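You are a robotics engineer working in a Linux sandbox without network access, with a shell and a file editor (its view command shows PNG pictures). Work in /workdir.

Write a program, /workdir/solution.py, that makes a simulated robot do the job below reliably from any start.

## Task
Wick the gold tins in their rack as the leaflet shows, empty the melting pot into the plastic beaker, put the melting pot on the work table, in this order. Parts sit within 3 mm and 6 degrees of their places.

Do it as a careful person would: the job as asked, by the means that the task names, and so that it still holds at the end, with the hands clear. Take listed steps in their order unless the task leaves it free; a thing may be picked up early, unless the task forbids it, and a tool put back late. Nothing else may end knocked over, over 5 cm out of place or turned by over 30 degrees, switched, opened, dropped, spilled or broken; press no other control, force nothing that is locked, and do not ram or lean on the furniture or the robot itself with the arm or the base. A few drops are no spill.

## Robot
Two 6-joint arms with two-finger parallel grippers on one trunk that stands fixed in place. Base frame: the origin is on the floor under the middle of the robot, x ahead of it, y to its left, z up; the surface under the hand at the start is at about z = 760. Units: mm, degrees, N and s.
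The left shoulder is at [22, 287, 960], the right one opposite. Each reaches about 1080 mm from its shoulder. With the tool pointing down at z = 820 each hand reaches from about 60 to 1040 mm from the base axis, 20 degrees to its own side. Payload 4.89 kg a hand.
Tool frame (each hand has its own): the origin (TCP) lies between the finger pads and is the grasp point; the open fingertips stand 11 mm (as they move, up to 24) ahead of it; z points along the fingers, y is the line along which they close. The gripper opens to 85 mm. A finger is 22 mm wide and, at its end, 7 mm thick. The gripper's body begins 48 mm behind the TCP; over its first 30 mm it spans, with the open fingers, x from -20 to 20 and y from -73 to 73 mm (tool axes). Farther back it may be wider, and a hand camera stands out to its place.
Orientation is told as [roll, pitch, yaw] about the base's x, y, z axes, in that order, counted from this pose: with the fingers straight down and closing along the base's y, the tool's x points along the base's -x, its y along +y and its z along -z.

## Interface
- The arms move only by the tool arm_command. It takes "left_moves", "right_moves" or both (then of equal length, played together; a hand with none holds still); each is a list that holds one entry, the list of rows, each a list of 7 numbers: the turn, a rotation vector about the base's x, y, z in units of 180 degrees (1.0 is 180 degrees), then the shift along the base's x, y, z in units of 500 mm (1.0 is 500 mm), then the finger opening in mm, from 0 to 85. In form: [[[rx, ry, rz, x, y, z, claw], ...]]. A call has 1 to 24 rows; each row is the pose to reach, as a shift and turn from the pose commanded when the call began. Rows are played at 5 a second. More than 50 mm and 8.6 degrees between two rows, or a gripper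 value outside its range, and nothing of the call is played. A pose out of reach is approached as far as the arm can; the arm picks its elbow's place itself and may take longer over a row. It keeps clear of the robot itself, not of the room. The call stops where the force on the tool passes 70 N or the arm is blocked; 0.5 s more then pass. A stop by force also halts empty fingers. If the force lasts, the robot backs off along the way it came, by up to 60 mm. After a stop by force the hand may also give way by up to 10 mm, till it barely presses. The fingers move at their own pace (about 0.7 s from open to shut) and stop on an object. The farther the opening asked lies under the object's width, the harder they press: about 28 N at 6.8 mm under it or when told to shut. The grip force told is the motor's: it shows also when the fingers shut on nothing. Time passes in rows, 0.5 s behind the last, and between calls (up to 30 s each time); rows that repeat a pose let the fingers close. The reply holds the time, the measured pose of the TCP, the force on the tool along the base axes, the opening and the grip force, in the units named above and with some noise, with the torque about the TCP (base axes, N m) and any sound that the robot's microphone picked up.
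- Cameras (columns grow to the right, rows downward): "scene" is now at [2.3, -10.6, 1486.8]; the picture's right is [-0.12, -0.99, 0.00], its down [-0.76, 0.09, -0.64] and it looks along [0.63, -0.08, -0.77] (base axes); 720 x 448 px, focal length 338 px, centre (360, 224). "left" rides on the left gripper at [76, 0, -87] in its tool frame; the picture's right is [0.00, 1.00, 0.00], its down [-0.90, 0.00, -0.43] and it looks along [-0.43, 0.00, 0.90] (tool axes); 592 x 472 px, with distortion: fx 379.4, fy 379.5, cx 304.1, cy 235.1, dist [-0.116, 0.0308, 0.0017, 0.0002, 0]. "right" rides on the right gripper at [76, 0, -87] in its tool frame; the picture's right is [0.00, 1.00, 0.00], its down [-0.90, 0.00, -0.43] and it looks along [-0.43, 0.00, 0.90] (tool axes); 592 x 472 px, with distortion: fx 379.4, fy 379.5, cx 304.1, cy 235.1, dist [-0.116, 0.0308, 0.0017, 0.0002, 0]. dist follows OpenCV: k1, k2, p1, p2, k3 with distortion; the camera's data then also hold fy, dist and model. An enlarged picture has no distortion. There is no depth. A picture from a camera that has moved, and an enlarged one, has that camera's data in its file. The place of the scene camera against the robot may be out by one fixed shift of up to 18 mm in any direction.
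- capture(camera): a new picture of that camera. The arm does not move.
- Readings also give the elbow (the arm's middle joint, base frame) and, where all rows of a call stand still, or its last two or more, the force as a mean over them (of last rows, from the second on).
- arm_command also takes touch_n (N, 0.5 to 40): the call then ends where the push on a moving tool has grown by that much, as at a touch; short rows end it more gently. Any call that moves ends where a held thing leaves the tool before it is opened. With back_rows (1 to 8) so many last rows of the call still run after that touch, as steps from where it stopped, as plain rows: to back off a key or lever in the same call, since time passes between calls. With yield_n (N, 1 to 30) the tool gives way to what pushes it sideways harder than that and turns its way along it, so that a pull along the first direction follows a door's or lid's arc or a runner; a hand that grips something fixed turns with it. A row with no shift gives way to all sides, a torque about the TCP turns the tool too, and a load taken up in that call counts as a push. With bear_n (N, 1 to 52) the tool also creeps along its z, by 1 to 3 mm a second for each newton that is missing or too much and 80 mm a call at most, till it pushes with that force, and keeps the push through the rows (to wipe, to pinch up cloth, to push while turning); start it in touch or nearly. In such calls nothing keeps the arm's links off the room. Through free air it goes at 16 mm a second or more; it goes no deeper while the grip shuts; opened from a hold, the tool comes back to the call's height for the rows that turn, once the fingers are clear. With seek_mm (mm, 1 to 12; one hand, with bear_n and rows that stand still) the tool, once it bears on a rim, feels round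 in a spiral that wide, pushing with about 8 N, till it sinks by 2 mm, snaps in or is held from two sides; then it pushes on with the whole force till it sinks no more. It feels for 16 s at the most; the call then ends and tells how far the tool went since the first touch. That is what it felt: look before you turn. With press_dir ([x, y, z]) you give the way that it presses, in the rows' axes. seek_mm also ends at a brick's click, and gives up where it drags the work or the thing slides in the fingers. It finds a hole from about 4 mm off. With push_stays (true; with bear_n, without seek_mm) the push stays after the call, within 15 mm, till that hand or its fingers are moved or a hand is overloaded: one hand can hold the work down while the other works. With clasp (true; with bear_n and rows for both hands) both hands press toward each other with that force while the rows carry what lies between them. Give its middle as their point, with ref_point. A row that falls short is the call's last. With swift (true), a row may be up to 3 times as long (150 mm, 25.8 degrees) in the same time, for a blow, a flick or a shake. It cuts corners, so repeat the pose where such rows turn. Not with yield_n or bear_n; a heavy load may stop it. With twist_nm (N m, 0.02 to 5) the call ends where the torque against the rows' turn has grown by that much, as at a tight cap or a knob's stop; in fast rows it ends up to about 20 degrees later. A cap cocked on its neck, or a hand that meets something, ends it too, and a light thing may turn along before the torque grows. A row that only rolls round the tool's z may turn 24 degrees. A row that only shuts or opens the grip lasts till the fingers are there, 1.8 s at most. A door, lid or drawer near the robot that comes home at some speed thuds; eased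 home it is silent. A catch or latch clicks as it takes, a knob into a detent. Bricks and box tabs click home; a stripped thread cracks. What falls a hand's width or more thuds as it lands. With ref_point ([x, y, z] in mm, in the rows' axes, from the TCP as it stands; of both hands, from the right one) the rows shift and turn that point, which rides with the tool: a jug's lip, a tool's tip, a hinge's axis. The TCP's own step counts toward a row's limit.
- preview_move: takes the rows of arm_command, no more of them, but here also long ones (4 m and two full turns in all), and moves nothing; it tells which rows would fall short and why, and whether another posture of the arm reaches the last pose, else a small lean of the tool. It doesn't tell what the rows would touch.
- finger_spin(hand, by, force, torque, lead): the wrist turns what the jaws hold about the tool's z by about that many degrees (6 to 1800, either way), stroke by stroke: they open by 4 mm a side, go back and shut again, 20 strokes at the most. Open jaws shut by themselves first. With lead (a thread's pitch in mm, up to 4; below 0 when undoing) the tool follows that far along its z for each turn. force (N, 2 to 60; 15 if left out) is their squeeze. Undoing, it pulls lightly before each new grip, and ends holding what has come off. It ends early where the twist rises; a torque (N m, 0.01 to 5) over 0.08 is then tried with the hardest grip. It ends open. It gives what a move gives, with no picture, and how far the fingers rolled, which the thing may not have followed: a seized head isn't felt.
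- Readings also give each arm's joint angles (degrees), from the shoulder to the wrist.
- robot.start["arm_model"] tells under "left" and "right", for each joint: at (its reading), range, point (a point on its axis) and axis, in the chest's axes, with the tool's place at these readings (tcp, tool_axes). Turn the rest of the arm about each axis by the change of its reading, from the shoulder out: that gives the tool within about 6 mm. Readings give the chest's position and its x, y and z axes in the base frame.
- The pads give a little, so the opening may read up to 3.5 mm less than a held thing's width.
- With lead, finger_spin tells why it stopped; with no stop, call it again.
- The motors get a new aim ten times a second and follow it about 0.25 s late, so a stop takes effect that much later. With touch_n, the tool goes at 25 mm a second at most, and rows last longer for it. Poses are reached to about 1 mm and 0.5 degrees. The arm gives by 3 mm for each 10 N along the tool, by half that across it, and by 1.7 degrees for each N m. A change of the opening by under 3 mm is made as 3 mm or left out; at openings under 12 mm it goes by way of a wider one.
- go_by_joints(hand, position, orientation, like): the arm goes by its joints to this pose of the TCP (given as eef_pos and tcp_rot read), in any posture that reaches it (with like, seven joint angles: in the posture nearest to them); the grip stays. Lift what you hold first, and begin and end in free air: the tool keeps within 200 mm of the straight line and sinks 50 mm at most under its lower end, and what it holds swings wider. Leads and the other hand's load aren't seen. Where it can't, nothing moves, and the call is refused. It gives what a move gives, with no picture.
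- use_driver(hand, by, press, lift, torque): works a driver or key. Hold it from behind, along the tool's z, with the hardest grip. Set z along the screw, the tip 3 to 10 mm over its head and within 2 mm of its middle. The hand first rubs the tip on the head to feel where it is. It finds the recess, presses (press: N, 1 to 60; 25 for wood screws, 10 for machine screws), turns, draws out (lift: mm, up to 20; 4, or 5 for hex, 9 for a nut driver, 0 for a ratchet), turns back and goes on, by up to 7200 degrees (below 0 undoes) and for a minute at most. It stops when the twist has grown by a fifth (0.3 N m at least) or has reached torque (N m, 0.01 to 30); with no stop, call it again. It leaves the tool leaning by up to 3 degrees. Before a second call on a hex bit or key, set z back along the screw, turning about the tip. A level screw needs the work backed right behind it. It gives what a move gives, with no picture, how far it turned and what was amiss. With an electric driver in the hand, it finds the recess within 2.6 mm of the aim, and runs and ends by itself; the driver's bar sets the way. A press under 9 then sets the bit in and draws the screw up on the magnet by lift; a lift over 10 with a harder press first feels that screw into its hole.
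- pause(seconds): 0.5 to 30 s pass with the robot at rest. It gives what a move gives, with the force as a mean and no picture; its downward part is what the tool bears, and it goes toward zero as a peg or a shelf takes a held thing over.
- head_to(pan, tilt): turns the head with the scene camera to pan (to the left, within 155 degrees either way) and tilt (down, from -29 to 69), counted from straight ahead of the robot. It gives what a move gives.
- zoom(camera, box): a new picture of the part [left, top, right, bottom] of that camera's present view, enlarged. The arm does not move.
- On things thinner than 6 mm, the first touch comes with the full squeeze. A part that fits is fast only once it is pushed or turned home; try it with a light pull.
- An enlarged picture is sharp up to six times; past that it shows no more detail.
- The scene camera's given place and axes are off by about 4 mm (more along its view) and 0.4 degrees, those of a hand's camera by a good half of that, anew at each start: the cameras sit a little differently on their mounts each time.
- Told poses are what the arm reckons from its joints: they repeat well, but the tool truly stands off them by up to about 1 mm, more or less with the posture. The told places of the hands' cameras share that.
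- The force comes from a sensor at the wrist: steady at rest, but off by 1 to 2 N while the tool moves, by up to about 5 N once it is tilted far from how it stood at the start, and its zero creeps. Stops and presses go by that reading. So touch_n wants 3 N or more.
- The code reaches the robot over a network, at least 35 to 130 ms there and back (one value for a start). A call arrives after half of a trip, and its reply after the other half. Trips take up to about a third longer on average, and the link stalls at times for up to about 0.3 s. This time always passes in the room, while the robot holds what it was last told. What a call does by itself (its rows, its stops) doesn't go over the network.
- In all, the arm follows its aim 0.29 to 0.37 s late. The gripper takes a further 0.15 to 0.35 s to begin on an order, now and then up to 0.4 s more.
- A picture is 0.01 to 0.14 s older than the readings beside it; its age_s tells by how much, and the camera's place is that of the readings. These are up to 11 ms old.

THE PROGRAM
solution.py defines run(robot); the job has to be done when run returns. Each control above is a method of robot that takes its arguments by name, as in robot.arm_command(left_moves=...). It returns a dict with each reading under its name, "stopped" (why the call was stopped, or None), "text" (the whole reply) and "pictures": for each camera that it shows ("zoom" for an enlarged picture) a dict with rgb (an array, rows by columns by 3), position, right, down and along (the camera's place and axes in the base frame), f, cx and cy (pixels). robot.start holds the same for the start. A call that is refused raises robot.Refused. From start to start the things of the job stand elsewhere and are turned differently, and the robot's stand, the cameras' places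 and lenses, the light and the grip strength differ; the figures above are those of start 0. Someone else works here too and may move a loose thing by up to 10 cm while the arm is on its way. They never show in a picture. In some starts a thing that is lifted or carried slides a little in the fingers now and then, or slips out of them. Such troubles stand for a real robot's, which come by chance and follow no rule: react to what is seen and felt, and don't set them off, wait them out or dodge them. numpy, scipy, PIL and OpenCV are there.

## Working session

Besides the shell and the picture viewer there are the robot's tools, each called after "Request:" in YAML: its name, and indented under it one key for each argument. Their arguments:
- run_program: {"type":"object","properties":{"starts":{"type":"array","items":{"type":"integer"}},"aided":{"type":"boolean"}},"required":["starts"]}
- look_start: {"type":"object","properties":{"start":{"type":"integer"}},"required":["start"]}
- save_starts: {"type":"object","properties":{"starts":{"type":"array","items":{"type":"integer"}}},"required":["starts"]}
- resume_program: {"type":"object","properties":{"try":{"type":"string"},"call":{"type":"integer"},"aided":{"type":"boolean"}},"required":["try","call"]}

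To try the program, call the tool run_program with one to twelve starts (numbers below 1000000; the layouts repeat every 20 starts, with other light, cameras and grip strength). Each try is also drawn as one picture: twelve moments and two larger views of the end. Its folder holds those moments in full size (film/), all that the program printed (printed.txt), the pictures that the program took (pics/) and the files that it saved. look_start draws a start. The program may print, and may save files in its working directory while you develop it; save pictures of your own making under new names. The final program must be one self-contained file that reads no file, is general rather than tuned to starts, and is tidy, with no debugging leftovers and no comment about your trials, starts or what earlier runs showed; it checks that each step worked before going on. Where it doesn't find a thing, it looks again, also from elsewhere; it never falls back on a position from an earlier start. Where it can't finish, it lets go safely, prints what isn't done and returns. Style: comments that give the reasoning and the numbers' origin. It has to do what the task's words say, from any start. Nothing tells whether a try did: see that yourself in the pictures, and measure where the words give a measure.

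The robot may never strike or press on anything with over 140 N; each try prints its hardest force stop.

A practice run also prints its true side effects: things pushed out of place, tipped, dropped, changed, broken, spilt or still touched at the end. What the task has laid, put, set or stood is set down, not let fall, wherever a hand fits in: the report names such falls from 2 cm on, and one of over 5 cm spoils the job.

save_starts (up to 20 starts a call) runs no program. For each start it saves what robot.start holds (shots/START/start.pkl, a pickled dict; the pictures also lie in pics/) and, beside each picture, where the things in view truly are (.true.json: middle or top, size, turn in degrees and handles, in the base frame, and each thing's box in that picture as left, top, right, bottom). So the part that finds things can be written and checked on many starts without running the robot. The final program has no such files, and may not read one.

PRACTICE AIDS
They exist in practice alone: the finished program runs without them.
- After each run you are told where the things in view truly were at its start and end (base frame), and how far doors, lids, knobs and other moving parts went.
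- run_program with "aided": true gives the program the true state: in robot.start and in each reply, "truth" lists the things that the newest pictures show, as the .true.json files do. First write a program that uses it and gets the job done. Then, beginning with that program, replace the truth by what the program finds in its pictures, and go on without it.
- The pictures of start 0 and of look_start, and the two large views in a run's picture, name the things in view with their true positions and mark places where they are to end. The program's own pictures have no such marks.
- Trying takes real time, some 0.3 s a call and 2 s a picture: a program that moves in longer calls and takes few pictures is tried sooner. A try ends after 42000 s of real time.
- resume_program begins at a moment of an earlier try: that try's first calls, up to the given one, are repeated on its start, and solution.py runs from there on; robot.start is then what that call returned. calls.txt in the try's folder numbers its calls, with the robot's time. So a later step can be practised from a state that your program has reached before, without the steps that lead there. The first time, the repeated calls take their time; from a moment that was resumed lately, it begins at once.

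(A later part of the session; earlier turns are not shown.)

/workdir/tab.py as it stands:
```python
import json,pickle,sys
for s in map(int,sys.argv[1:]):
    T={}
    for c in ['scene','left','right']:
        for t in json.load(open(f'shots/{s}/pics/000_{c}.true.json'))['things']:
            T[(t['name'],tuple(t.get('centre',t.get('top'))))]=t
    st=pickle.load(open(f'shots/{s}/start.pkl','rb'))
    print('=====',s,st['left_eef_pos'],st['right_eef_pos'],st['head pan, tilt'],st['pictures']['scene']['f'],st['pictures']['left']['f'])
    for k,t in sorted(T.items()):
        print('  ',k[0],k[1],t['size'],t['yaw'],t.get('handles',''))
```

```bash
cd /workdir; sed -i "s/t\['size'\],t\['yaw'\]/t.get('size'),t.get('yaw')/" tab.py; python3 tab.py $(seq 4 19) | sed 's/\.0//g'; ls runs/003_start0/* ; cat runs/003_start0/calls.txt
```

```text
===== 4 [591.3, 284.8, 1165.3] [446.9, -157.5, 1209.6] [3.6, 46.9] 272.8 379.4
   gold tealight tin (507, 123, 773) [38, 38, 19] 129 
   gold tealight tin (525, 184, 773) [38, 38, 19] -98 
   gold tealight tin (590, 117, 773) [38, 38, 19] 67 
   gold tealight tin (596, 174, 773) [38, 38, 19] -98 
   melting pot (876, 326, 864) [124, 289, 65] -106 [[794, 349, 891]]
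   plastic beaker (733, 152, 805) [73, 71, 91] 167 
   power strip switch (706, 454, 790) None None [[706, 454, 793]]
   tabbed wick (456, -290, 780) [15, 15, 40] -114 
   tabbed wick (457, -176, 780) [15, 15, 40] -158 
   tabbed wick (459, -235, 780) [15, 15, 40] -1 
   tabbed wick (644, -156, 780) [15, 15, 40] 9 
   tin board (556, 143, 764) [160, 160, 8] -98 
   wick bar (555, -235, 779) [164, 16, 8] -90 
   wick bar (605, -235, 779) [164, 16, 8] -90 
   wicking rack (606, -53, 790) [172, 116, 61] 13 
   work table (865, -322, 760) [1225, 870] -90 
===== 5 [498.6, 256, 1230.3] [378.3, -86.2, 1239.5] [-13.9, 55.3] 315.5 379.4
   gold tealight tin (351, 274, 773) [38, 38, 19] -61 
   gold tealight tin (373, 199, 773) [38, 38, 19] -88 
   gold tealight tin (443, 273, 773) [38, 38, 19] -88 
   gold tealight tin (445, 201, 773) [38, 38, 19] -88 
   melting pot (713, 373, 864) [124, 289, 65] -110 [[633, 401, 891]]
   plastic beaker (528, 195, 805) [73, 71, 91] 103 
   tabbed wick (307, -102, 780) [15, 15, 40] -157 
   tabbed wick (345, -251, 784) [15, 15, 40] -90 
   tabbed wick (345, -207, 784) [15, 15, 40] -90 
   tabbed wick (488, -174, 780) [15, 15, 40] 11 
   wick bar (405, -185, 779) [164, 16, 8] -90 
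   wick bar (455, -185, 779) [164, 16, 8] -90 
   wicking rack (404, 29, 790) [172, 116, 61] 48 
   work table (715, -272, 760) [1225, 870] -90 
===== 6 [468, 76.9, 1172.9] [455.7, -326.1, 1164] [-5.5, 51.3] 353.9 379.4
   gold tealight tin (370, 104, 773) [38, 38, 19] -129 
   gold tealight tin (376, 0, 773) [38, 38, 19] -169 
   gold tealight tin (440, 1, 773) [38, 38, 19] 19 
   gold tealight tin (449, 68, 773) [38, 38, 19] 180 
   melting pot (732, 224, 864) [124, 289, 65] -109 [[651, 252, 891]]
   plastic beaker (614, 31, 810) [73, 71, 91] 43 
   tabbed wick (307, -236, 780) [15, 15, 40] 7 
   tabbed wick (354, -439, 780) [15, 15, 40] -154 
   tabbed wick (371, -392, 784) [15, 15, 40] -90 
   tabbed wick (371, -260, 784) [15, 15, 40] 43 
   tin board (415, 54, 764) [160, 160, 8] -80 
   wick bar (431, -326, 779) [164, 16, 8] -90 
   wick bar (481, -327, 779) [164, 16, 8] -90 
   wick board (426, -326, 767) [180, 160, 15] -90 
   wicking rack (440, -134, 790) [172, 116, 61] -173 
   work table (715, -422, 760) [1225, 870] -90 
===== 7 [506.8, 319.4, 1133.9] [545, -131.3, 1145.3] [-13.7, 52.5] 356.2 379.4
   gold tealight tin (428, 202, 773) [38, 38, 19] 88 
   gold tealight tin (439, 261, 773) [38, 38, 19] -90 
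   gold tealight tin (511, 188, 773) [38, 38, 19] -90 
   gold tealight tin (511, 260, 773) [38, 38, 19] -90 
   melting pot (819, 370, 864) [124, 289, 65] -110 [[739, 399, 891]]
   plastic beaker (742, 174, 816) [73, 71, 91] 115 
   tabbed wick (445, -207, 784) [15, 15, 40] -90 
   tabbed wick (445, -119, 784) [15, 15, 40] -90 
   tabbed wick (460, -83, 780) [15, 15, 40] 103 
   tabbed wick (588, -158, 780) [15, 15, 40] 18 
   tin board (475, 225, 764) [160, 160, 8] -90 
   wick bar (505, -185, 779) [164, 16, 8] -90 
   wick bar (555, -185, 779) [164, 16, 8] -90 
   wick board (500, -185, 767) [180, 160, 15] -90 
   wicking rack (577, 39, 790) [172, 116, 61] -86 
   work table (815, -272, 760) [1225, 870] -90 
===== 8 [460.5, 112, 1175.6] [494.1, -264.3, 1197.7] [7.8, 53.2] 339.8 379.4
   gold tealight tin (382, 162, 773) [38, 38, 19] -86 
   gold tealight tin (387, 90, 773) [38, 38, 19] -86 
   gold tealight tin (454, 167, 773) [38, 38, 19] -86 
   gold tealight tin (459, 96, 773) [38, 38, 19] -86 
   melting pot (731, 275, 864) [124, 289, 65] -104 [[649, 296, 891]]
   plastic beaker (688, 100, 816) [73, 71, 91] -118 
   tabbed wick (312, -363, 780) [15, 15, 40] 20 
   tabbed wick (345, -263, 784) [15, 15, 40] -90 
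   tabbed wick (366, -383, 780) [15, 15, 40] -165 
   tabbed wick (493, -258, 780) [15, 15, 40] -48 
   tin board (421, 129, 764) [160, 160, 8] -86 
   wick bar (405, -285, 779) [164, 16, 8] -90 
   wick bar (455, -285, 779) [164, 16, 8] -90 
   wick board (400, -285, 767) [180, 160, 15] -90 
   wicking rack (469, -72, 790) [172, 116, 61] -73 
   work table (715, -373, 760) [1225, 870] -90 
===== 9 [548.6, 114.3, 1140.4] [480.8, -287.8, 1226.7] [-11.4, 51.4] 284.6 379.4
   gold tealight tin (461, 51, 773) [38, 38, 19] -93 
   gold tealight tin (465, 123, 773) [38, 38, 19] -93 
   gold tealight tin (533, 47, 773) [38, 38, 19] -93 
   gold tealight tin (537, 119, 773) [38, 38, 19] -93 
   melting pot (839, 220, 864) [124, 289, 65] -101 [[756, 236, 891]]
   plastic beaker (635, 44, 805) [73, 71, 91] -78 
   power strip switch (659, 333, 790) None None [[659, 332, 793]]
   tabbed wick (406, -337, 780) [15, 15, 40] 84 
   tabbed wick (410, -418, 780) [15, 15, 40] 27 
   tabbed wick (445, -313, 784) [15, 15, 40] -90 
   tabbed wick (591, -337, 780) [15, 15, 40] -126 
   tin board (499, 85, 764) [160, 160, 8] -93 
   wick bar (505, -335, 779) [164, 16, 8] -90 
   wick bar (555, -335, 779) [164, 16, 8] -90 
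   wicking rack (601, -120, 790) [172, 116, 61] -95 
   work table (815, -422, 760) [1225, 870] -90 
===== 10 [509.7, 232.8, 1228.2] [504.6, -243.7, 1199.5] [-13.9, 52.8] 325.8 379.4
   gold tealight tin (486, 265, 773) [38, 38, 19] -91 
   gold tealight tin (502, 177, 773) [38, 38, 19] -177 
   gold tealight tin (556, 192, 773) [38, 38, 19] -91 
   gold tealight tin (557, 264, 773) [38, 38, 19] -91 
   melting pot (820, 378, 864) [124, 289, 65] -107 [[739, 403, 891]]
   plastic beaker (673, 162, 816) [73, 71, 91] 164 
   tabbed wick (407, -288, 780) [15, 15, 40] -35 
   tabbed wick (408, -113, 780) [15, 15, 40] -42 
   tabbed wick (419, -233, 780) [15, 15, 40] -135 
   tabbed wick (476, -200, 784) [15, 15, 40] -87 
   wick bar (535, -175, 779) [164, 16, 8] -87 
   wick bar (585, -172, 779) [164, 16, 8] -87 
   wick board (530, -175, 767) [180, 160, 15] -87 
   wicking rack (541, 11, 790) [172, 116, 61] -6 
   work table (815, -273, 760) [1225, 870] -90 
===== 11 [505.6, 242.1, 1219.2] [520.6, -206.7, 1199.3] [6.8, 49.4] 314.9 379.4
   gold tealight tin (427, 213, 773) [38, 38, 19] 131 
   gold tealight tin (453, 132, 773) [38, 38, 19] 7 
   gold tealight tin (535, 240, 773) [38, 38, 19] -180 
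   gold tealight tin (537, 162, 773) [38, 38, 19] -123 
   melting pot (832, 324, 864) [124, 289, 65] -109 [[751, 352, 891]]
   plastic beaker (698, 150, 805) [73, 71, 91] -37 
   tabbed wick (411, -259, 780) [15, 15, 40] -14 
   tabbed wick (460, -160, 784) [15, 15, 40] -84 
   tabbed wick (465, -204, 784) [15, 15, 40] -84 
   tabbed wick (469, -248, 784) [15, 15, 40] -84 
   wick bar (527, -219, 779) [164, 16, 8] -84 
   wick bar (576, -214, 779) [164, 16, 8] -84 
   wick board (522, -220, 767) [180, 160, 15] -84 
   wicking rack (535, -16, 790) [172, 116, 61] 165 
   work table (815, -323, 760) [1225, 870] -90 
===== 12 [519.8, 210, 1209.2] [507.4, -238.6, 1187.9] [-20.2, 60.4] 325.2 379.4
   fringed coaster (618, -234, 762) [114, 114, 4] -90 
   gold tealight tin (354, 208, 773) [38, 38, 19] -78 
   gold tealight tin (369, 138, 773) [38, 38, 19] -78 
   gold tealight tin (424, 224, 773) [38, 38, 19] -78 
   gold tealight tin (440, 154, 773) [38, 38, 19] -78 
   melting pot (684, 320, 864) [124, 289, 65] -105 [[602, 342, 891]]
   plastic beaker (585, 121, 810) [73, 71, 91] 88 
   tabbed wick (258, -295, 780) [15, 15, 40] 92 
   tabbed wick (262, -193, 780) [15, 15, 40] 148 
   tabbed wick (295, -213, 784) [15, 15, 40] -90 
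   tabbed wick (438, -172, 780) [15, 15, 40] -8 
   wick bar (355, -235, 779) [164, 16, 8] -90 
   wick bar (405, -235, 779) [164, 16, 8] -90 
   wicking rack (421, -15, 790) [172, 116, 61] -171 
   work table (665, -323, 760) [1225, 870] -90 
===== 13 [454.1, 137.1, 1197.2] [460.5, -319.4, 1189.3] [2.3, 49.4] 287.3 379.4
   gold tealight tin (440, 127, 773) [38, 38, 19] -88 
   gold tealight tin (448, 36, 773) [38, 38, 19] 90 
   gold tealight tin (512, 129, 773) [38, 38, 19] -88 
   gold tealight tin (514, 57, 773) [38, 38, 19] -88 
   melting pot (824, 224, 864) [124, 289, 65] -108 [[743, 251, 891]]
   plastic beaker (691, 26, 805) [73, 71, 91] 139 
   tabbed wick (432, -248, 784) [15, 15, 40] -89 
   tabbed wick (433, -336, 784) [15, 15, 40] -89 
   tabbed wick (592, -250, 780) [15, 15, 40] -139 
   tabbed wick (594, -396, 780) [15, 15, 40] 102 
   tin board (477, 92, 764) [160, 160, 8] -88 
   wick bar (492, -314, 779) [164, 16, 8] -89 
   wick bar (542, -313, 779) [164, 16, 8] -89 
   wick board (487, -314, 767) [180, 160, 15] -89 
   wicking rack (530, -109, 790) [172, 116, 61] -101 
   work table (815, -422, 760) [1225, 870] -90 
===== 14 [529.8, 183.1, 1141.8] [487.3, -276.9, 1212.2] [2.9, 50.8] 297.2 379.4
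   gold tealight tin (355, 131, 773) [38, 38, 19] 59 
   gold tealight tin (358, 205, 773) [38, 38, 19] -86 
   gold tealight tin (435, 138, 773) [38, 38, 19] -86 
   gold tealight tin (435, 202, 773) [38, 38, 19] -152 
   melting pot (732, 324, 864) [124, 289, 65] -109 [[651, 352, 891]]
   plastic beaker (594, 129, 805) [73, 71, 91] 57 
   tabbed wick (327, -335, 780) [15, 15, 40] -46 
   tabbed wick (345, -257, 784) [15, 15, 40] -90 
   tabbed wick (488, -224, 780) [15, 15, 40] -59 
   tabbed wick (491, -291, 780) [15, 15, 40] -30 
   tin board (397, 171, 764) [160, 160, 8] -86 
   wick bar (405, -235, 779) [164, 16, 8] -90 
   wick bar (455, -235, 779) [164, 16, 8] -90 
   wicking rack (401, -23, 790) [172, 116, 61] -86 
   wood slice coaster (691, 152, 765) [98, 98, 11] -49 
   work table (715, -323, 760) [1225, 870] -90 
===== 15 [523.2, 200.7, 1135.2] [524.9, -198.5, 1166] [5.9, 51.7] 354.7 379.4
   gold tealight tin (371, 141, 773) [38, 38, 19] 98 
   gold tealight tin (393, 224, 773) [38, 38, 19] -95 
   gold tealight tin (459, 146, 773) [38, 38, 19] -95 
   gold tealight tin (465, 218, 773) [38, 38, 19] -95 
   melting pot (721, 322, 864) [124, 289, 65] -110 [[641, 351, 891]]
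   plastic beaker (635, 116, 816) [73, 71, 91] 5 
   tabbed wick (307, -235, 780) [15, 15, 40] 164 
   tabbed wick (319, -334, 780) [15, 15, 40] 13 
   tabbed wick (337, -135, 780) [15, 15, 40] 12 
   tabbed wick (375, -135, 780) [15, 15, 40] 15 
   tin board (426, 185, 764) [160, 160, 8] -95 
   wick bar (405, -235, 779) [164, 16, 8] -90 
   wick bar (455, -235, 779) [164, 16, 8] -90 
   wicking rack (440, -12, 790) [172, 116, 61] -81 
   wood slice coaster (658, 152, 765) [98, 98, 11] -26 
   work table (715, -323, 760) [1225, 870] -90 
===== 16 [481.4, 287.4, 1228.1] [467.6, -78.9, 1174.8] [-11.9, 54.1] 351.5 379.4
   gold tealight tin (381, 331, 773) [38, 38, 19] 68 
   gold tealight tin (410, 243, 773) [38, 38, 19] -85 
   gold tealight tin (475, 322, 773) [38, 38, 19] -85 
   gold tealight tin (482, 250, 773) [38, 38, 19] -85 
   melting pot (787, 423, 864) [124, 289, 65] -101 [[704, 439, 891]]
   plastic beaker (602, 244, 805) [73, 71, 91] 145 
   tabbed wick (357, -116, 780) [15, 15, 40] 160 
   tabbed wick (389, -238, 780) [15, 15, 40] -83 
   tabbed wick (395, -201, 784) [15, 15, 40] -90 
   tabbed wick (395, -113, 784) [15, 15, 40] -90 
   wick bar (455, -135, 779) [164, 16, 8] -90 
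   wick bar (505, -135, 779) [164, 16, 8] -90 
   wick board (450, -135, 767) [180, 160, 15] -90 
   wicking rack (471, 80, 790) [172, 116, 61] 141 
   work table (765, -223, 760) [1225, 870] -90 
===== 17 [455.5, 327, 1186.4] [450.7, -148.5, 1194.7] [-10.6, 45] 360.2 379.4
   gold tealight tin (446, 230, 773) [38, 38, 19] -97 
   gold tealight tin (456, 302, 773) [38, 38, 19] -97 
   gold tealight tin (518, 221, 773) [38, 38, 19] -97 
   gold tealight tin (527, 292, 773) [38, 38, 19] -97 
   melting pot (850, 427, 864) [124, 289, 65] -101 [[767, 443, 891]]
   plastic beaker (620, 337, 805) [73, 71, 91] -177 
   tabbed wick (412, -163, 780) [15, 15, 40] 83 
   tabbed wick (412, -113, 780) [15, 15, 40] -21 
   tabbed wick (436, -33, 780) [15, 15, 40] 42 
   tabbed wick (590, -198, 780) [15, 15, 40] -142 
   tin board (487, 261, 764) [160, 160, 8] -97 
   wick bar (505, -135, 779) [164, 16, 8] -90 
   wick bar (555, -135, 779) [164, 16, 8] -90 
   wick board (500, -135, 767) [180, 160, 15] -90 
   wicking rack (571, 81, 790) [172, 116, 61] 170 
   work table (815, -222, 760) [1225, 870] -90 
===== 18 [517.7, 215.1, 1205.2] [453, -140.3, 1207.8] [-12.4, 57.7] 342 379.4
   gold tealight tin (471, 185, 773) [38, 38, 19] -88 
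   gold tealight tin (482, 274, 773) [38, 38, 19] 3 
   gold tealight tin (540, 260, 773) [38, 38, 19] -88 
   gold tealight tin (543, 188, 773) [38, 38, 19] -88 
   melting pot (813, 381, 864) [124, 289, 65] -105 [[731, 403, 891]]
   plastic beaker (678, 152, 805) [73, 71, 91] -115 
   tabbed wick (409, -205, 780) [15, 15, 40] -153 
   tabbed wick (445, -251, 784) [15, 15, 40] -90 
   tabbed wick (475, -82, 780) [15, 15, 40] -86 
   tabbed wick (594, -129, 780) [15, 15, 40] -135 
   tin board (505, 222, 764) [160, 160, 8] -88 
   wick bar (505, -185, 779) [164, 16, 8] -90 
   wick bar (555, -185, 779) [164, 16, 8] -90 
   wick board (500, -185, 767) [180, 160, 15] -90 
   wicking rack (509, 33, 790) [172, 116, 61] -91 
   work table (815, -272, 760) [1225, 870] -90 
===== 19 [483, 284.8, 1164.4] [461, -111.7, 1178.7] [-15.8, 54.4] 311 379.4
   gold tealight tin (457, 273, 773) [38, 38, 19] -92 
   gold tealight tin (478, 200, 773) [38, 38, 19] -15 
   gold tealight tin (511, 289, 773) [38, 38, 19] 3 
   gold tealight tin (536, 182, 773) [38, 38, 19] -13 
   melting pot (781, 375, 864) [124, 289, 65] -100 [[698, 390, 891]]
   plastic beaker (664, 215, 805) [73, 71, 91] 97 
   tabbed wick (363, -278, 780) [15, 15, 40] -54 
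   tabbed wick (363, -238, 780) [15, 15, 40] -37 
   tabbed wick (403, -168, 784) [15, 15, 40] -94 
   tabbed wick (542, -236, 780) [15, 15, 40] -79 
   tin board (492, 236, 764) [160, 160, 8] -92 
   wick bar (462, -194, 779) [164, 16, 8] -94 
   wick bar (512, -197, 779) [164, 16, 8] -94 
   wick board (457, -193, 767) [180, 160, 15] -94 
   wicking rack (466, 33, 790) [172, 116, 61] -128 
   work table (765, -272, 760) [1225, 870] -90 
runs/003_start0/calls.txt
runs/003_start0/film.png
runs/003_start0/printed.txt
runs/003_start0/solution.py

runs/003_start0/film:
00_0s.png
01_0s.png
02_2s.png
03_2s.png
04_2s.png
05_2s.png
06_4s.png
07_4s.png
08_4s.png
09_4s.png
10_4s.png
11_4s.png

runs/003_start0/pics:
000_left.json
000_left.png
000_right.json
000_right.png
000_scene.json
000_scene.png
002_scene.json
002_scene.png
003_zoom.json
003_zoom.png
004_zoom.json
004_zoom.png
005_zoom.json
005_zoom.png
006_zoom.json
006_zoom.png
007_zoom.json
007_zoom.png
009_scene.json
009_scene.png
010_zoom.json
010_zoom.png
011_zoom.json
011_zoom.png
012_zoom.json
012_zoom.png
013_zoom.json
013_zoom.png
1 1.6 s head_to
2 1.7 s capture
3 1.8 s zoom
4 1.9 s zoom
5 1.9 s zoom
6 2.0 s zoom
7 2.1 s zoom
8 3.8 s head_to
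9 3.8 s capture
10 3.9 s zoom
11 4.0 s zoom
12 4.1 s zoom
13 4.2 s zoom
```

View /workdir/runs/003_start0/pics/003_zoom.png

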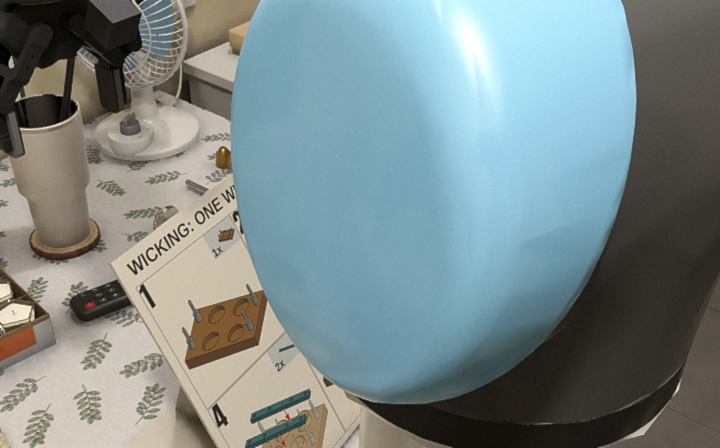

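View /workdir/runs/003_start0/pics/010_zoom.png

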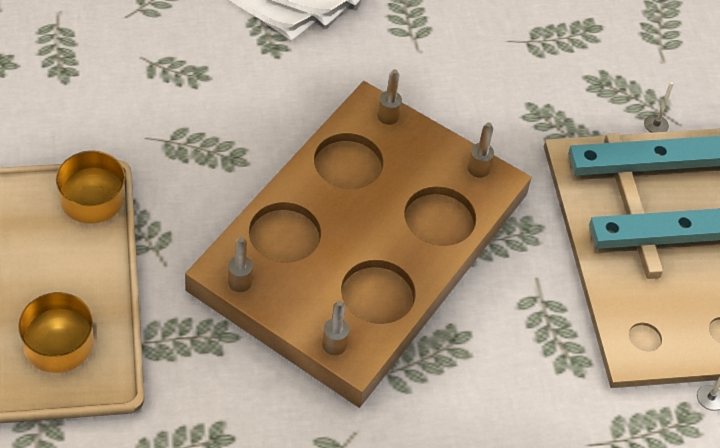

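View /workdir/runs/003_start0/pics/011_zoom.png

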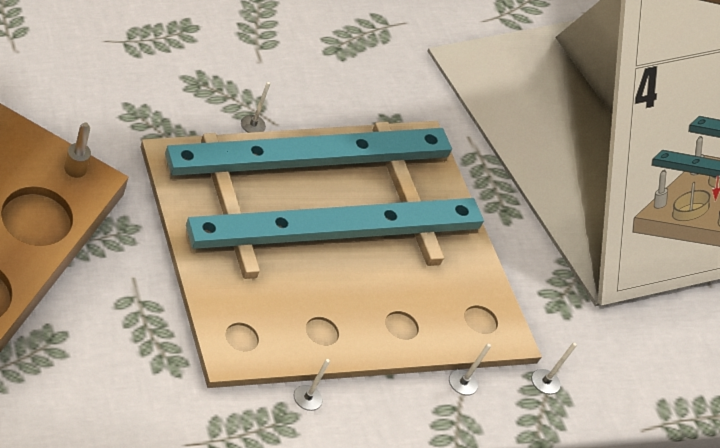

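View /workdir/runs/003_start0/pics/012_zoom.png

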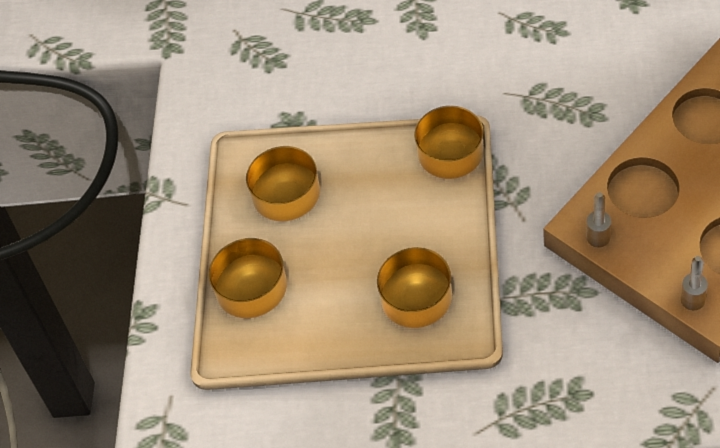

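View /workdir/runs/003_start0/pics/013_zoom.png

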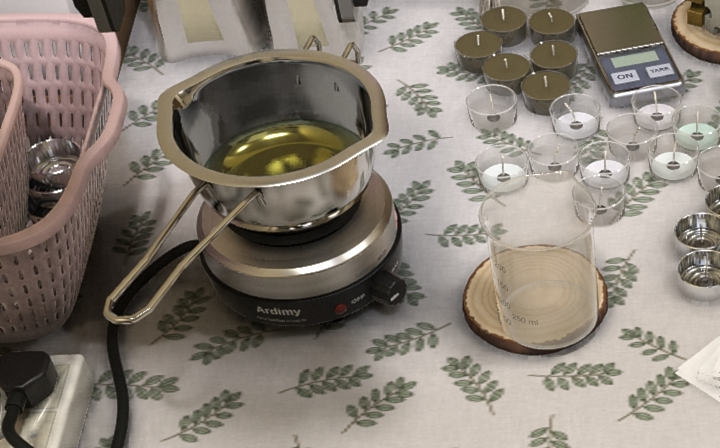

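View /workdir/runs/003_start0/film.png

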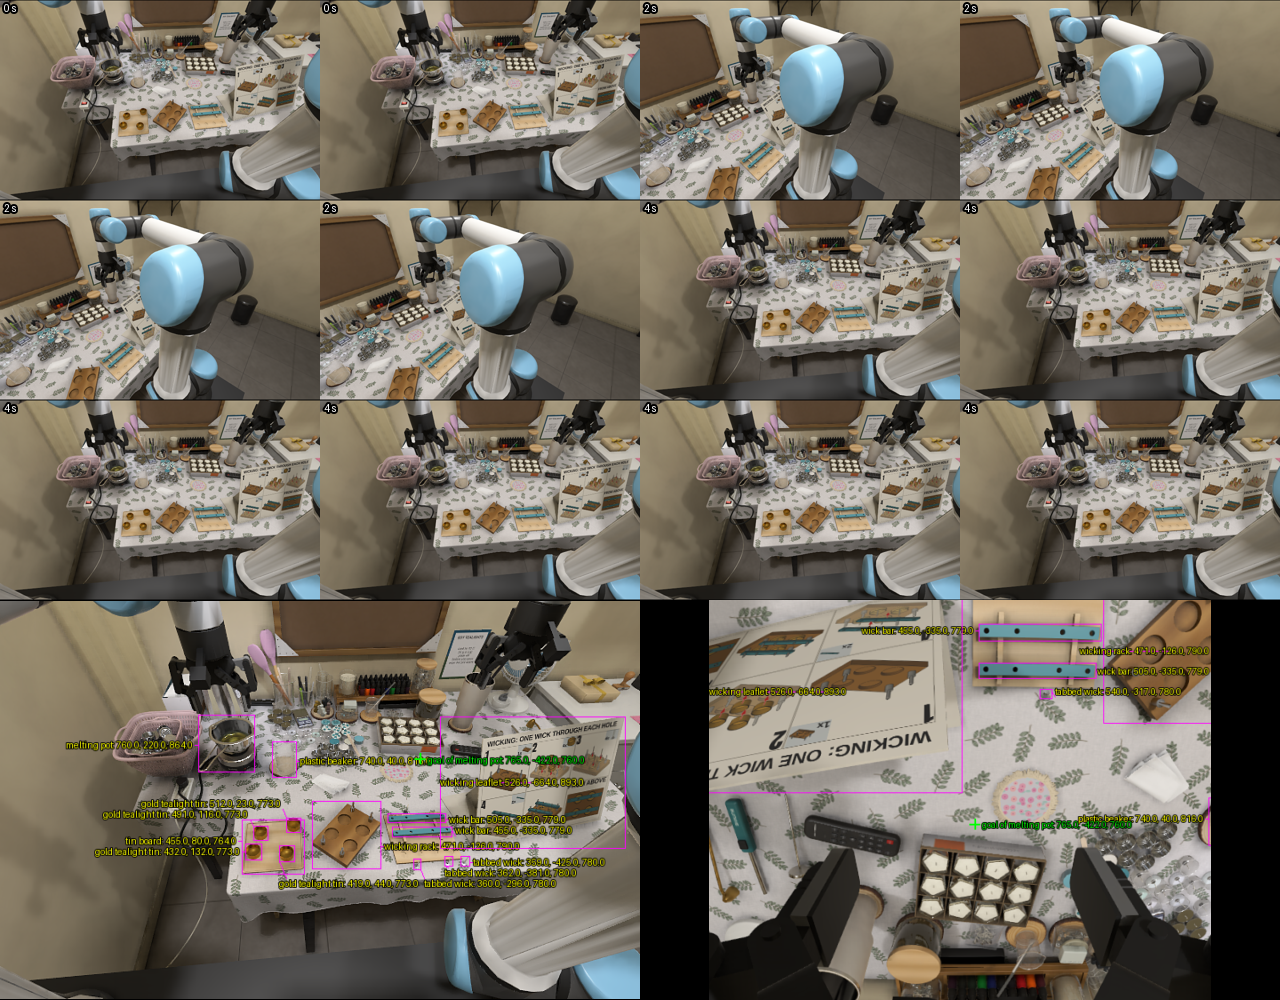

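```bash
cd /workdir; cat > solution.py <<'E'
def run(robot):
    r=robot.zoom(camera='scene',box=[510,120,700,280])
    r=robot.zoom(camera='scene',box=[520,140,640,215])
    r=robot.zoom(camera='scene',box=[580,130,700,205])
    r=robot.zoom(camera='scene',box=[510,195,630,270])
    r=robot.zoom(camera='scene',box=[570,185,690,260])
E
```

```text
(no output)
```

Request:
run_program:
  starts: [0]

```text
start 0: the program ran to its end; ended at 0 s after 5 calls; force stops 0; side effects: none; picture: runs/004_start0/film.png
truly, at the start (base frame, mm): wicking rack middle [471.0, -126.0, 790.0], turned 137.0 degrees; gold tealight tin middle [491.0, 116.0, 773.0], turned -90.0 degrees; gold tealight tin middle [512.0, 23.0, 773.0], turned -125.0 degrees; gold tealight tin middle [432.0, 132.0, 773.0], turned -157.0 degrees; gold tealight tin middle [419.0, 44.0, 773.0], turned -90.0 degrees; tabbed wick middle [540.0, -317.0, 780.0], turned -88.0 degrees; tabbed wick middle [359.0, -425.0, 780.0], turned -7.0 degrees; tabbed wick middle [362.0, -381.0, 780.0], turned 40.0 degrees; tabbed wick middle [360.0, -296.0, 780.0], turned 105.0 degrees; wick bar middle [455.0, -335.0, 779.0], turned -90.0 degrees; wick bar middle [505.0, -335.0, 779.0], turned -90.0 degrees; melting pot middle [760.0, 220.0, 864.0], turned -110.0 degrees; plastic beaker middle [740.0, 40.0, 816.0], turned 63.0 degrees; work table top [765.0, -422.0, 760.0], turned -90.0 degrees; tin board middle [455.0, 80.0, 764.0], turned -90.0 degrees; wicking leaflet middle [526.0, -664.0, 893.0], turned -81.0 degrees
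truly, at the end (base frame, mm): wicking rack middle [471.0, -126.0, 790.0], turned 137.0 degrees; gold tealight tin middle [491.0, 116.0, 773.0], turned -90.0 degrees; gold tealight tin middle [512.0, 23.0, 773.0], turned -125.0 degrees; gold tealight tin middle [432.0, 132.0, 773.0], turned -157.0 degrees; gold tealight tin middle [419.0, 44.0, 773.0], turned -90.0 degrees; tabbed wick middle [540.0, -317.0, 780.0], turned -88.0 degrees; tabbed wick middle [359.0, -425.0, 780.0], turned -7.0 degrees; tabbed wick middle [362.0, -381.0, 780.0], turned 40.0 degrees; tabbed wick middle [360.0, -296.0, 780.0], turned 105.0 degrees; wick bar middle [455.0, -335.0, 779.0], turned -90.0 degrees; wick bar middle [505.0, -335.0, 779.0], turned -90.0 degrees; melting pot middle [760.0, 220.0, 864.0], turned -110.0 degrees; plastic beaker middle [740.0, 40.0, 816.0], turned 63.0 degrees; work table top [765.0, -422.0, 760.0], turned -90.0 degrees; tin board middle [455.0, 80.0, 764.0], turned -90.0 degrees; wicking leaflet middle [526.0, -664.0, 893.0], turned -81.0 degrees
```

```bash
cd /workdir; python3 -c "
import cv2,numpy as np
a=[cv2.imread(f'runs/004_start0/pics/00{i}_zoom.png') for i in range(2,6)]
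print([x.shape for x in a])
cv2.imwrite('pics/leaf.png',np.vstack([np.hstack(a[:2]),np.hstack(a[2:])]))"; cat runs/004_start0/pics/002_zoom.json
```

```text
[(448, 720, 3), (448, 720, 3), (448, 720, 3), (448, 720, 3)]
{"position": [2.3, -10.6, 1486.8], "right": [-0.1188, -0.9929, 0.0], "down": [-0.7649, 0.0916, -0.6376], "along": [0.633, -0.0758, -0.7704], "f": 2017.5, "cx": -954.1, "cy": 501.8, "age_s": 0.108}
```

View /workdir/pics/leaf.png

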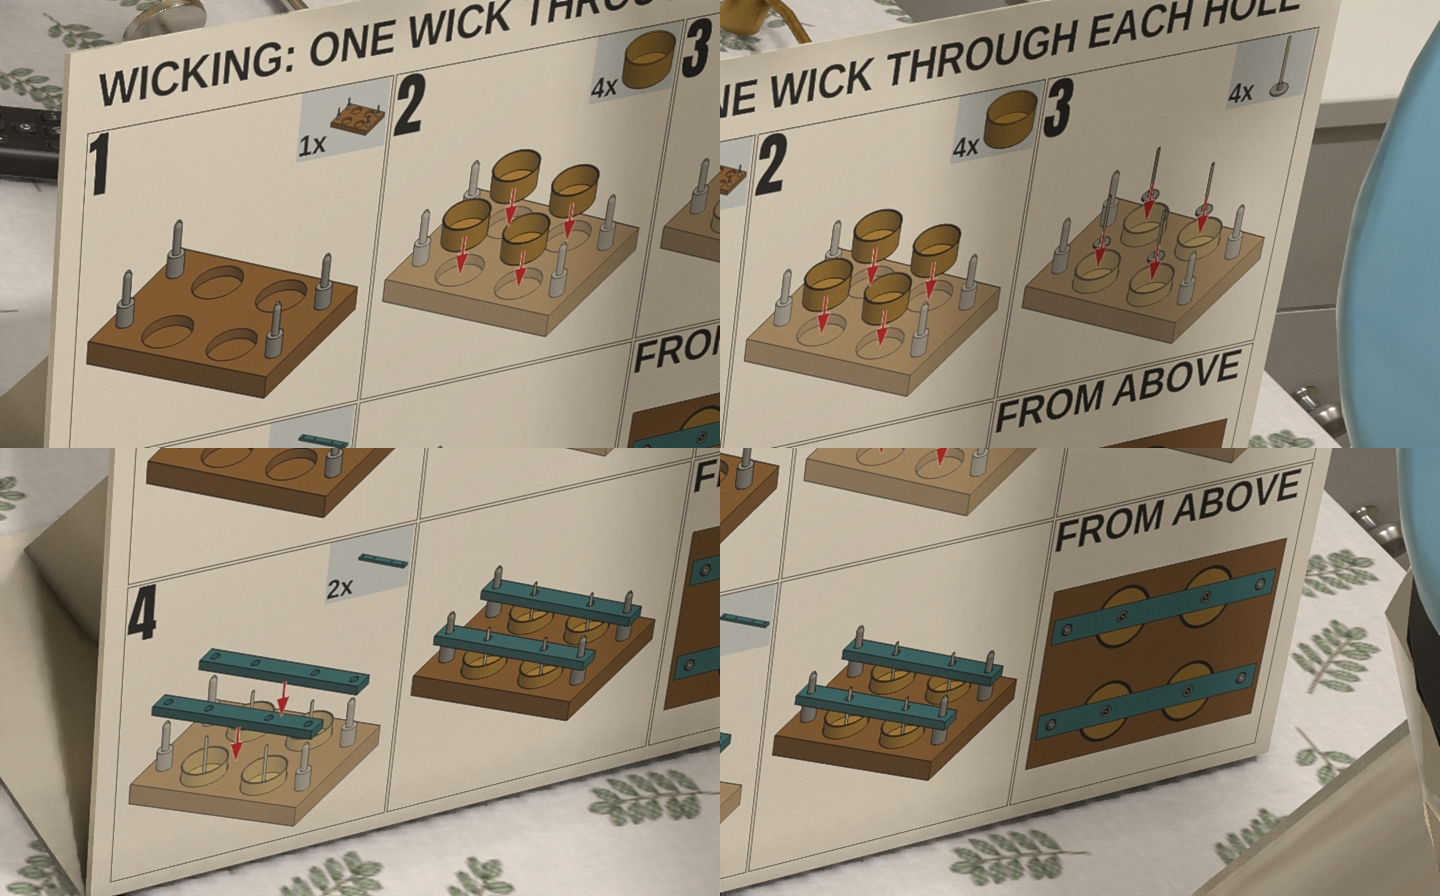

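```bash
mkdir -p /workdir/dev; cd /workdir; cat > dev/lib0.py <<'E'
import numpy as np, cv2, pickle, os, sys
from scipy.spatial.transform import Rotation as Rot, Slerp
DOWN=np.diag([-1.,1,-1])
CAM_P=np.array([76.,0,-87]); CAM_T=np.radians(25.56)
def ori(yaw=0,pitch=0,roll=0):
    return Rot.from_euler('xyz',[roll,pitch,yaw],degrees=True).as_matrix()@DOWN
class Arm:
    def __init__(s,robot,name):
        s.robot=robot; s.name=name; s.read(robot.start); s.claw=85
    def read(s,r):
        s.r=r
        s.p=np.array(r[s.name+'_eef_pos'],float)
        a=r[s.name+'_tcp_rot']; s.R=ori(a[2],a[1],a[0])
        s.F=np.array(r[s.name+'_contact_force']); s.M=np.array(r[s.name+'_moment']); s.opening=r[s.name+'_opening']; s.grip=r[s.name+'_grip_force']
        s.q=r[s.name+'_joint angles']
        return r
    def move(s,p=None,R=None,claw=None,step=40,turn=8,hold=0,**kw):
        p=s.p if p is None else np.array(p,float); R=s.R if R is None else R
        if claw is not None: s.claw=claw
        while True:
            d=p-s.p; w=Rot.from_matrix(R@s.R.T).as_rotvec()
            n=max(1,int(np.ceil(np.linalg.norm(d)/step)),int(np.ceil(np.degrees(np.linalg.norm(w))/turn)))
            m=min(n,24-hold)
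            rows=[[*(w*k/n/np.pi),*(d*k/n/500),s.claw] for k in range(1,m+1)]
            rows+= [rows[-1]]*hold
            rows=[[float(x) for x in r] for r in rows]
            r=s.read(s.robot.arm_command(**{s.name+'_moves':[rows]},**kw))
            if m==n or r['stopped']: return r
    def view(s,target,dist,yaw=0,tilt=25.56):
        # tilt: camera axis from vertical
        R=ori(yaw,-(tilt-25.56))
        al=R@np.array([-np.sin(CAM_T),0,np.cos(CAM_T)])
        c=np.array(target)-al*dist
        return s.move(c-R@CAM_P,R)
    def shot(s,box=None):
        r=s.robot.capture(camera=s.name) if box is None else s.robot.zoom(camera=s.name,box=box)
        s.read(r)
        return r
def truth(robot,name):
    return [t for t in robot.start['truth'] if t['name']==name]
E
cat dev/lib0.py > solution.py; cat >> solution.py <<'E'
def run(robot):
    print(os.getcwd(), sys.path[:3], [a for a in dir(robot) if not a.startswith('_')])
    L,R=Arm(robot,'left'),Arm(robot,'right')
    log=[]
    def rec(tag,A,box=None):
        r=A.shot(box); log.append((tag,r)); print(len(log),tag,A.p,r[A.name+'_tcp_rot'],A.q,list(r['pictures']))
    mid=[148,118,444,354]
    r=R.view([480,-335,780],260,0); print(r['text'],r['pictures'].keys())
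    rec('board',R); rec('board',R,mid)
    R.view([480,-335,780],220,0,0); rec('board',R); rec('board',R,mid)
    R.view([360,-296,780],200,0,50); rec('wick',R); rec('wick',R,[250,190,350,270])
    R.move(R.p+[0,0,100])
    for yaw,tilt,d in [(0,25.56,260),(47,25.56,260),(47,0,240),(-43,25.56,260),(90,45,260),(137,25.56,260),(0,50,260)]:
        R.view([471,-126,780],d,yaw,tilt); rec('rack',R); rec('rack',R,mid)
    R.move([450,-300,1100],ori())
    for o in [60,40,20,10,0]:
        R.move(claw=o,hold=4); rec('fing%d'%o,R)
    for yaw,tilt,d in [(0,25.56,260),(0,0,240),(-60,45,260)]:
        L.view([460,80,775],d,yaw,tilt); rec('tins',L); rec('tins',L,mid)
    L.move(L.p+[0,0,100])
    for yaw,tilt,d in [(0,25.56,330),(0,0,330),(0,55,330),(-45,45,330),(45,45,330)]:
        L.view([780,215,880],d,yaw,tilt); rec('pot',L); rec('pot',L,mid)
    for yaw,tilt,d in [(0,25.56,300),(0,0,300),(0,55,300),(-45,45,300)]:
        L.view([740,40,840],d,yaw,tilt); rec('beaker',L); rec('beaker',L,mid)
    pickle.dump(log,open('log.pkl','wb'))
E
```

```text
(no output)
```

Request:
run_program:
  starts: [0]
  aided: true

```text
start 0: the program crashed; ended at 2 s after 2 calls; force stops 0; side effects: none; picture: runs/005_start0/film.png
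truly, at the start (base frame, mm): wicking rack middle [471.0, -126.0, 790.0], turned 137.0 degrees; gold tealight tin middle [491.0, 116.0, 773.0], turned -90.0 degrees; gold tealight tin middle [512.0, 23.0, 773.0], turned -125.0 degrees; gold tealight tin middle [432.0, 132.0, 773.0], turned -157.0 degrees; gold tealight tin middle [419.0, 44.0, 773.0], turned -90.0 degrees; tabbed wick middle [540.0, -317.0, 780.0], turned -88.0 degrees; tabbed wick middle [359.0, -425.0, 780.0], turned -7.0 degrees; tabbed wick middle [362.0, -381.0, 780.0], turned 40.0 degrees; tabbed wick middle [360.0, -296.0, 780.0], turned 105.0 degrees; wick bar middle [455.0, -335.0, 779.0], turned -90.0 degrees; wick bar middle [505.0, -335.0, 779.0], turned -90.0 degrees; melting pot middle [760.0, 220.0, 864.0], turned -110.0 degrees; plastic beaker middle [740.0, 40.0, 816.0], turned 63.0 degrees; work table top [765.0, -422.0, 760.0], turned -90.0 degrees; tin board middle [455.0, 80.0, 764.0], turned -90.0 degrees; wicking leaflet middle [526.0, -664.0, 893.0], turned -81.0 degrees
truly, at the end (base frame, mm): wicking rack middle [471.0, -126.0, 790.0], turned 137.0 degrees; gold tealight tin middle [491.0, 116.0, 773.0], turned -90.0 degrees; gold tealight tin middle [512.0, 23.0, 773.0], turned -125.0 degrees; gold tealight tin middle [432.0, 132.0, 773.0], turned -157.0 degrees; gold tealight tin middle [419.0, 44.0, 773.0], turned -90.0 degrees; tabbed wick middle [540.0, -317.0, 780.0], turned -88.0 degrees; tabbed wick middle [359.0, -425.0, 780.0], turned -7.0 degrees; tabbed wick middle [362.0, -381.0, 780.0], turned 40.0 degrees; tabbed wick middle [360.0, -296.0, 780.0], turned 105.0 degrees; wick bar middle [455.0, -335.0, 779.0], turned -90.0 degrees; wick bar middle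 [505.0, -335.0, 779.0], turned -90.0 degrees; melting pot middle [760.0, 220.0, 864.0], turned -110.0 degrees; plastic beaker middle [740.0, 40.0, 816.0], turned 63.0 degrees; work table top [765.0, -422.0, 760.0], turned -90.0 degrees; wick board middle [450.0, -335.0, 767.0], turned -90.0 degrees; fringed coaster middle [718.0, -334.0, 762.0], turned -90.0 degrees
time: 2.3
left_eef_pos: [542.8, 140.2, 1144.5]
left_tcp_rot: [0.0, 0.0, 0.0]
left_contact_force: [-0.3, -0.2, 0.1]
left_moment: [0.04, -0.04, 0.0]
left_opening: 85.2
left_grip_force: 0.1
left_joint angles: [16.2, 6.7, 0.0, 82.6, 89.3, 90.0, 16.2]
left_elbow: [106.1, 399.1, 1382.0]
right_eef_pos: [443.4, -335.0, 927.1]
right_tcp_rot: [-0.1, 0.0, 0.0]
right_contact_force: [-0.5, -0.9, 0.6]
right_moment: [0.13, -0.08, 0.0]
right_opening: 85.2
right_grip_force: 0.1
right_joint angles: [-7.4, -8.2, 0.0, 130.9, 122.7, 90.1, -7.4]
right_elbow: [1.1, -404.9, 1381.2]
right joints allow a turn about the tool's z of: [180.0, -160.0]
chest position: [-0.0, -0.0, 960.1]
chest axes: [[1.0, 0.0, 0.0], [0.0, 1.0, 0.0], [0.0, 0.0, 1.0]]
head pan, tilt: [-6.8, 50.4] dict_keys([])
Traceback (most recent call last):
  File "solution.py", line 49, in run
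    rec('board',R); rec('board',R,mid)
    ~~~^^^^^^^^^^^
  File "solution.py", line 46, in rec
    r=A.shot(box); log.append((tag,r)); print(len(log),tag,A.p,r[A.name+'_tcp_rot'],A.q,list(r['pictures']))
  File "solution.py", line 37, in shot
    s.read(r)
    ~~~~~~^^^
  File "solution.py", line 12, in read
    s.p=np.array(r[s.name+'_eef_pos'],float)
                 ~^^^^^^^^^^^^^^^^^^^
KeyError: 'right_eef_pos'
```

```bash
cd /workdir; python3 - <<'E'
import re
for f in ['dev/lib0.py','solution.py']:
    s=open(f).read()
    s=s.replace("        s.read(r)\n        return r\ndef truth","        r=dict(r); r['tcp']=(s.p.copy(),s.R.copy())\n        return r\ndef truth")
    s=s.replace("print(len(log),tag,A.p,r[A.name+'_tcp_rot'],A.q,list(r['pictures']))","(box is None) and print(len(log),tag,A.p,A.r[A.name+'_tcp_rot'],A.q)")
    s=s.replace("; print(r['text'],r['pictures'].keys())","").replace("    print(os.getcwd(), sys.path[:3], [a for a in dir(robot) if not a.startswith('_')])\n","")
    open(f,'w').write(s)
E
```

```text
(no output)
```

Request:
run_program:
  starts: [0]
  aided: true

```text
start 0: the program ran to its end; ended at 71 s after 79 calls; force stops 0; side effects: none; picture: runs/006_start0/film.png
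truly, at the start (base frame, mm): wicking rack middle [471.0, -126.0, 790.0], turned 137.0 degrees; gold tealight tin middle [491.0, 116.0, 773.0], turned -90.0 degrees; gold tealight tin middle [512.0, 23.0, 773.0], turned -125.0 degrees; gold tealight tin middle [432.0, 132.0, 773.0], turned -157.0 degrees; gold tealight tin middle [419.0, 44.0, 773.0], turned -90.0 degrees; tabbed wick middle [540.0, -317.0, 780.0], turned -88.0 degrees; tabbed wick middle [359.0, -425.0, 780.0], turned -7.0 degrees; tabbed wick middle [362.0, -381.0, 780.0], turned 40.0 degrees; tabbed wick middle [360.0, -296.0, 780.0], turned 105.0 degrees; wick bar middle [455.0, -335.0, 779.0], turned -90.0 degrees; wick bar middle [505.0, -335.0, 779.0], turned -90.0 degrees; melting pot middle [760.0, 220.0, 864.0], turned -110.0 degrees; plastic beaker middle [740.0, 40.0, 816.0], turned 63.0 degrees; work table top [765.0, -422.0, 760.0], turned -90.0 degrees; tin board middle [455.0, 80.0, 764.0], turned -90.0 degrees; wicking leaflet middle [526.0, -664.0, 893.0], turned -81.0 degrees
truly, at the end (base frame, mm): wicking rack middle [471.0, -126.0, 790.0], turned 137.0 degrees; gold tealight tin middle [491.0, 116.0, 773.0], turned -90.0 degrees; gold tealight tin middle [512.0, 23.0, 773.0], turned -125.0 degrees; gold tealight tin middle [432.0, 132.0, 773.0], turned -157.0 degrees; gold tealight tin middle [419.0, 44.0, 773.0], turned -90.0 degrees; tabbed wick middle [540.0, -317.0, 780.0], turned -88.0 degrees; tabbed wick middle [359.0, -425.0, 780.0], turned -7.0 degrees; tabbed wick middle [362.0, -381.0, 780.0], turned 40.0 degrees; tabbed wick middle [360.0, -296.0, 780.0], turned 105.0 degrees; wick bar middle [455.0, -335.0, 779.0], turned -90.0 degrees; wick bar middle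 [505.0, -335.0, 779.0], turned -90.0 degrees; melting pot middle [760.0, 220.0, 864.0], turned -110.0 degrees; plastic beaker middle [740.0, 40.0, 816.0], turned 63.0 degrees; work table top [765.0, -422.0, 760.0], turned -90.0 degrees; heat dial middle [763.0, 145.0, 782.0], turned to 0.0 degrees (shut 0.0, open 180.0); wood slice coaster middle [764.0, 49.0, 765.0], turned -50.0 degrees
truly, parts that move: power strip switch turns from -12 (shut) to 12 (open) degrees: 12 at the start, 12 to 12 on the way, 12 at the end; heat dial turns from 0 (shut) to 180 (open) degrees: 0 at the start, 0 to 0 on the way, 0 at the end
1 board [ 443.4 -335.   927.1] [-0.1, 0.0, 0.0] [-7.4, -8.2, 0.0, 130.9, 122.7, 90.1, -7.4]
3 board [ 511.3 -334.8  889.1] [0.0, 25.4, 0.0] [-5.1, 17.4, 0.0, 105.8, 97.9, 92.2, -4.6]
5 wick [ 342.7 -302.5  865.2] [0.2, -16.8, -0.1] [-4.7, -22.5, 0.0, 159.1, 153.3, 88.5, -4.3]
7 rack [ 434.8 -125.8  927. ] [-0.2, 0.2, 0.0] [21.9, 4.1, 0.0, 119.1, 123.0, 90.2, 21.9]
9 rack [ 446.3 -152.5  928.5] [0.1, 0.1, 47.3] [18.1, 3.0, 0.0, 120.0, 122.9, 89.9, -29.2]
11 rack [ 492.1 -103.3  908.2] [-0.3, 25.6, 46.9] [26.0, 25.5, 0.0, 91.3, 92.8, 99.2, -19.0]
13 rack [ 444.7 -101.9  927.5] [0.3, -0.1, -43.1] [24.0, 6.8, 0.0, 116.1, 123.3, 90.0, 67.1]
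15 rack [ 471.1 -209.1  907.9] [0.0, -19.6, 90.1] [-0.6, 1.0, 0.0, 128.4, 129.1, 70.4, -90.7]
17 rack [ 497.3 -150.2  927.4] [0.2, -0.1, 137.1] [16.6, 9.0, 0.0, 113.4, 122.1, 90.1, -120.5]
19 rack [ 377.5 -126.1  899.2] [-0.2, -24.4, -0.3] [32.2, -0.4, 0.0, 140.6, 161.0, 103.0, 30.2]
21 fing60 [ 449.9 -300.  1099.6] [0.1, 0.2, 0.0] [-2.1, -14.3, 0.0, 108.7, 94.2, 89.9, -2.1]
22 fing40 [ 449.9 -300.  1099.6] [0.1, 0.2, 0.0] [-2.1, -14.3, 0.0, 108.7, 94.2, 89.9, -2.1]
23 fing20 [ 449.9 -300.  1099.6] [0.1, 0.2, 0.0] [-2.1, -14.3, 0.0, 108.7, 94.2, 89.9, -2.1]
24 fing10 [ 449.9 -300.  1099.6] [0.1, 0.2, 0.0] [-2.1, -14.3, 0.0, 108.7, 94.2, 89.9, -2.1]
25 fing0 [ 449.9 -300.  1099.6] [0.1, 0.2, 0.0] [-2.1, -14.3, 0.0, 108.7, 94.2, 89.9, -2.1]
26 tins [423.1  79.9 923. ] [0.1, -0.1, 0.0] [27.5, 7.1, 0.0, 116.4, 123.6, 90.1, 27.6]
28 tins [491.7  80.4 903.2] [0.0, 25.8, 0.0] [20.1, 25.5, 0.0, 92.1, 93.1, 81.4, 18.2]
30 tins [417.8 151.8 902.8] [0.1, -19.8, -60.0] [10.9, -3.6, 0.0, 138.5, 148.2, 75.2, -47.4]
32 pot [ 713.7  215.  1090.9] [-0.4, 0.1, -0.1] [6.0, 25.1, 0.0, 66.7, 91.6, 89.6, 5.9]
34 pot [ 781.   215.6 1096.6] [0.3, 17.3, -0.2] [5.1, 58.2, 0.0, 5.6, 46.6, 88.8, 4.7]
36 pot [ 618.2  214.5 1030.4] [-0.4, -29.2, 0.1] [8.9, 4.9, 0.0, 114.1, 147.9, 94.0, 7.9]
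38 pot [ 685.8  309.1 1056.6] [0.2, -19.4, -45.0] [-8.1, 11.2, 0.0, 95.6, 118.8, 74.7, -51.5]
40 pot [ 686.2  120.7 1056.7] [-0.1, -19.3, 45.2] [20.5, 24.2, 0.0, 77.1, 109.6, 107.5, 64.3]
42 beaker [ 686.7   40.1 1023.6] [-0.1, -0.1, -0.3] [20.7, 32.9, 0.0, 64.6, 97.7, 89.9, 20.4]
44 beaker [ 747.9   40.8 1026.5] [-0.3, 18.7, -0.1] [17.2, 64.4, 0.0, 4.3, 50.8, 84.3, 16.3]
46 beaker [603.2  40.6 974.2] [-0.3, -29.5, 0.4] [28.2, 19.2, 0.0, 105.2, 151.0, 103.4, 25.3]
48 beaker [660.9 118.7 994.8] [0.0, -19.3, -45.2] [11.2, 18.1, 0.0, 97.4, 131.6, 79.4, -32.4]
```

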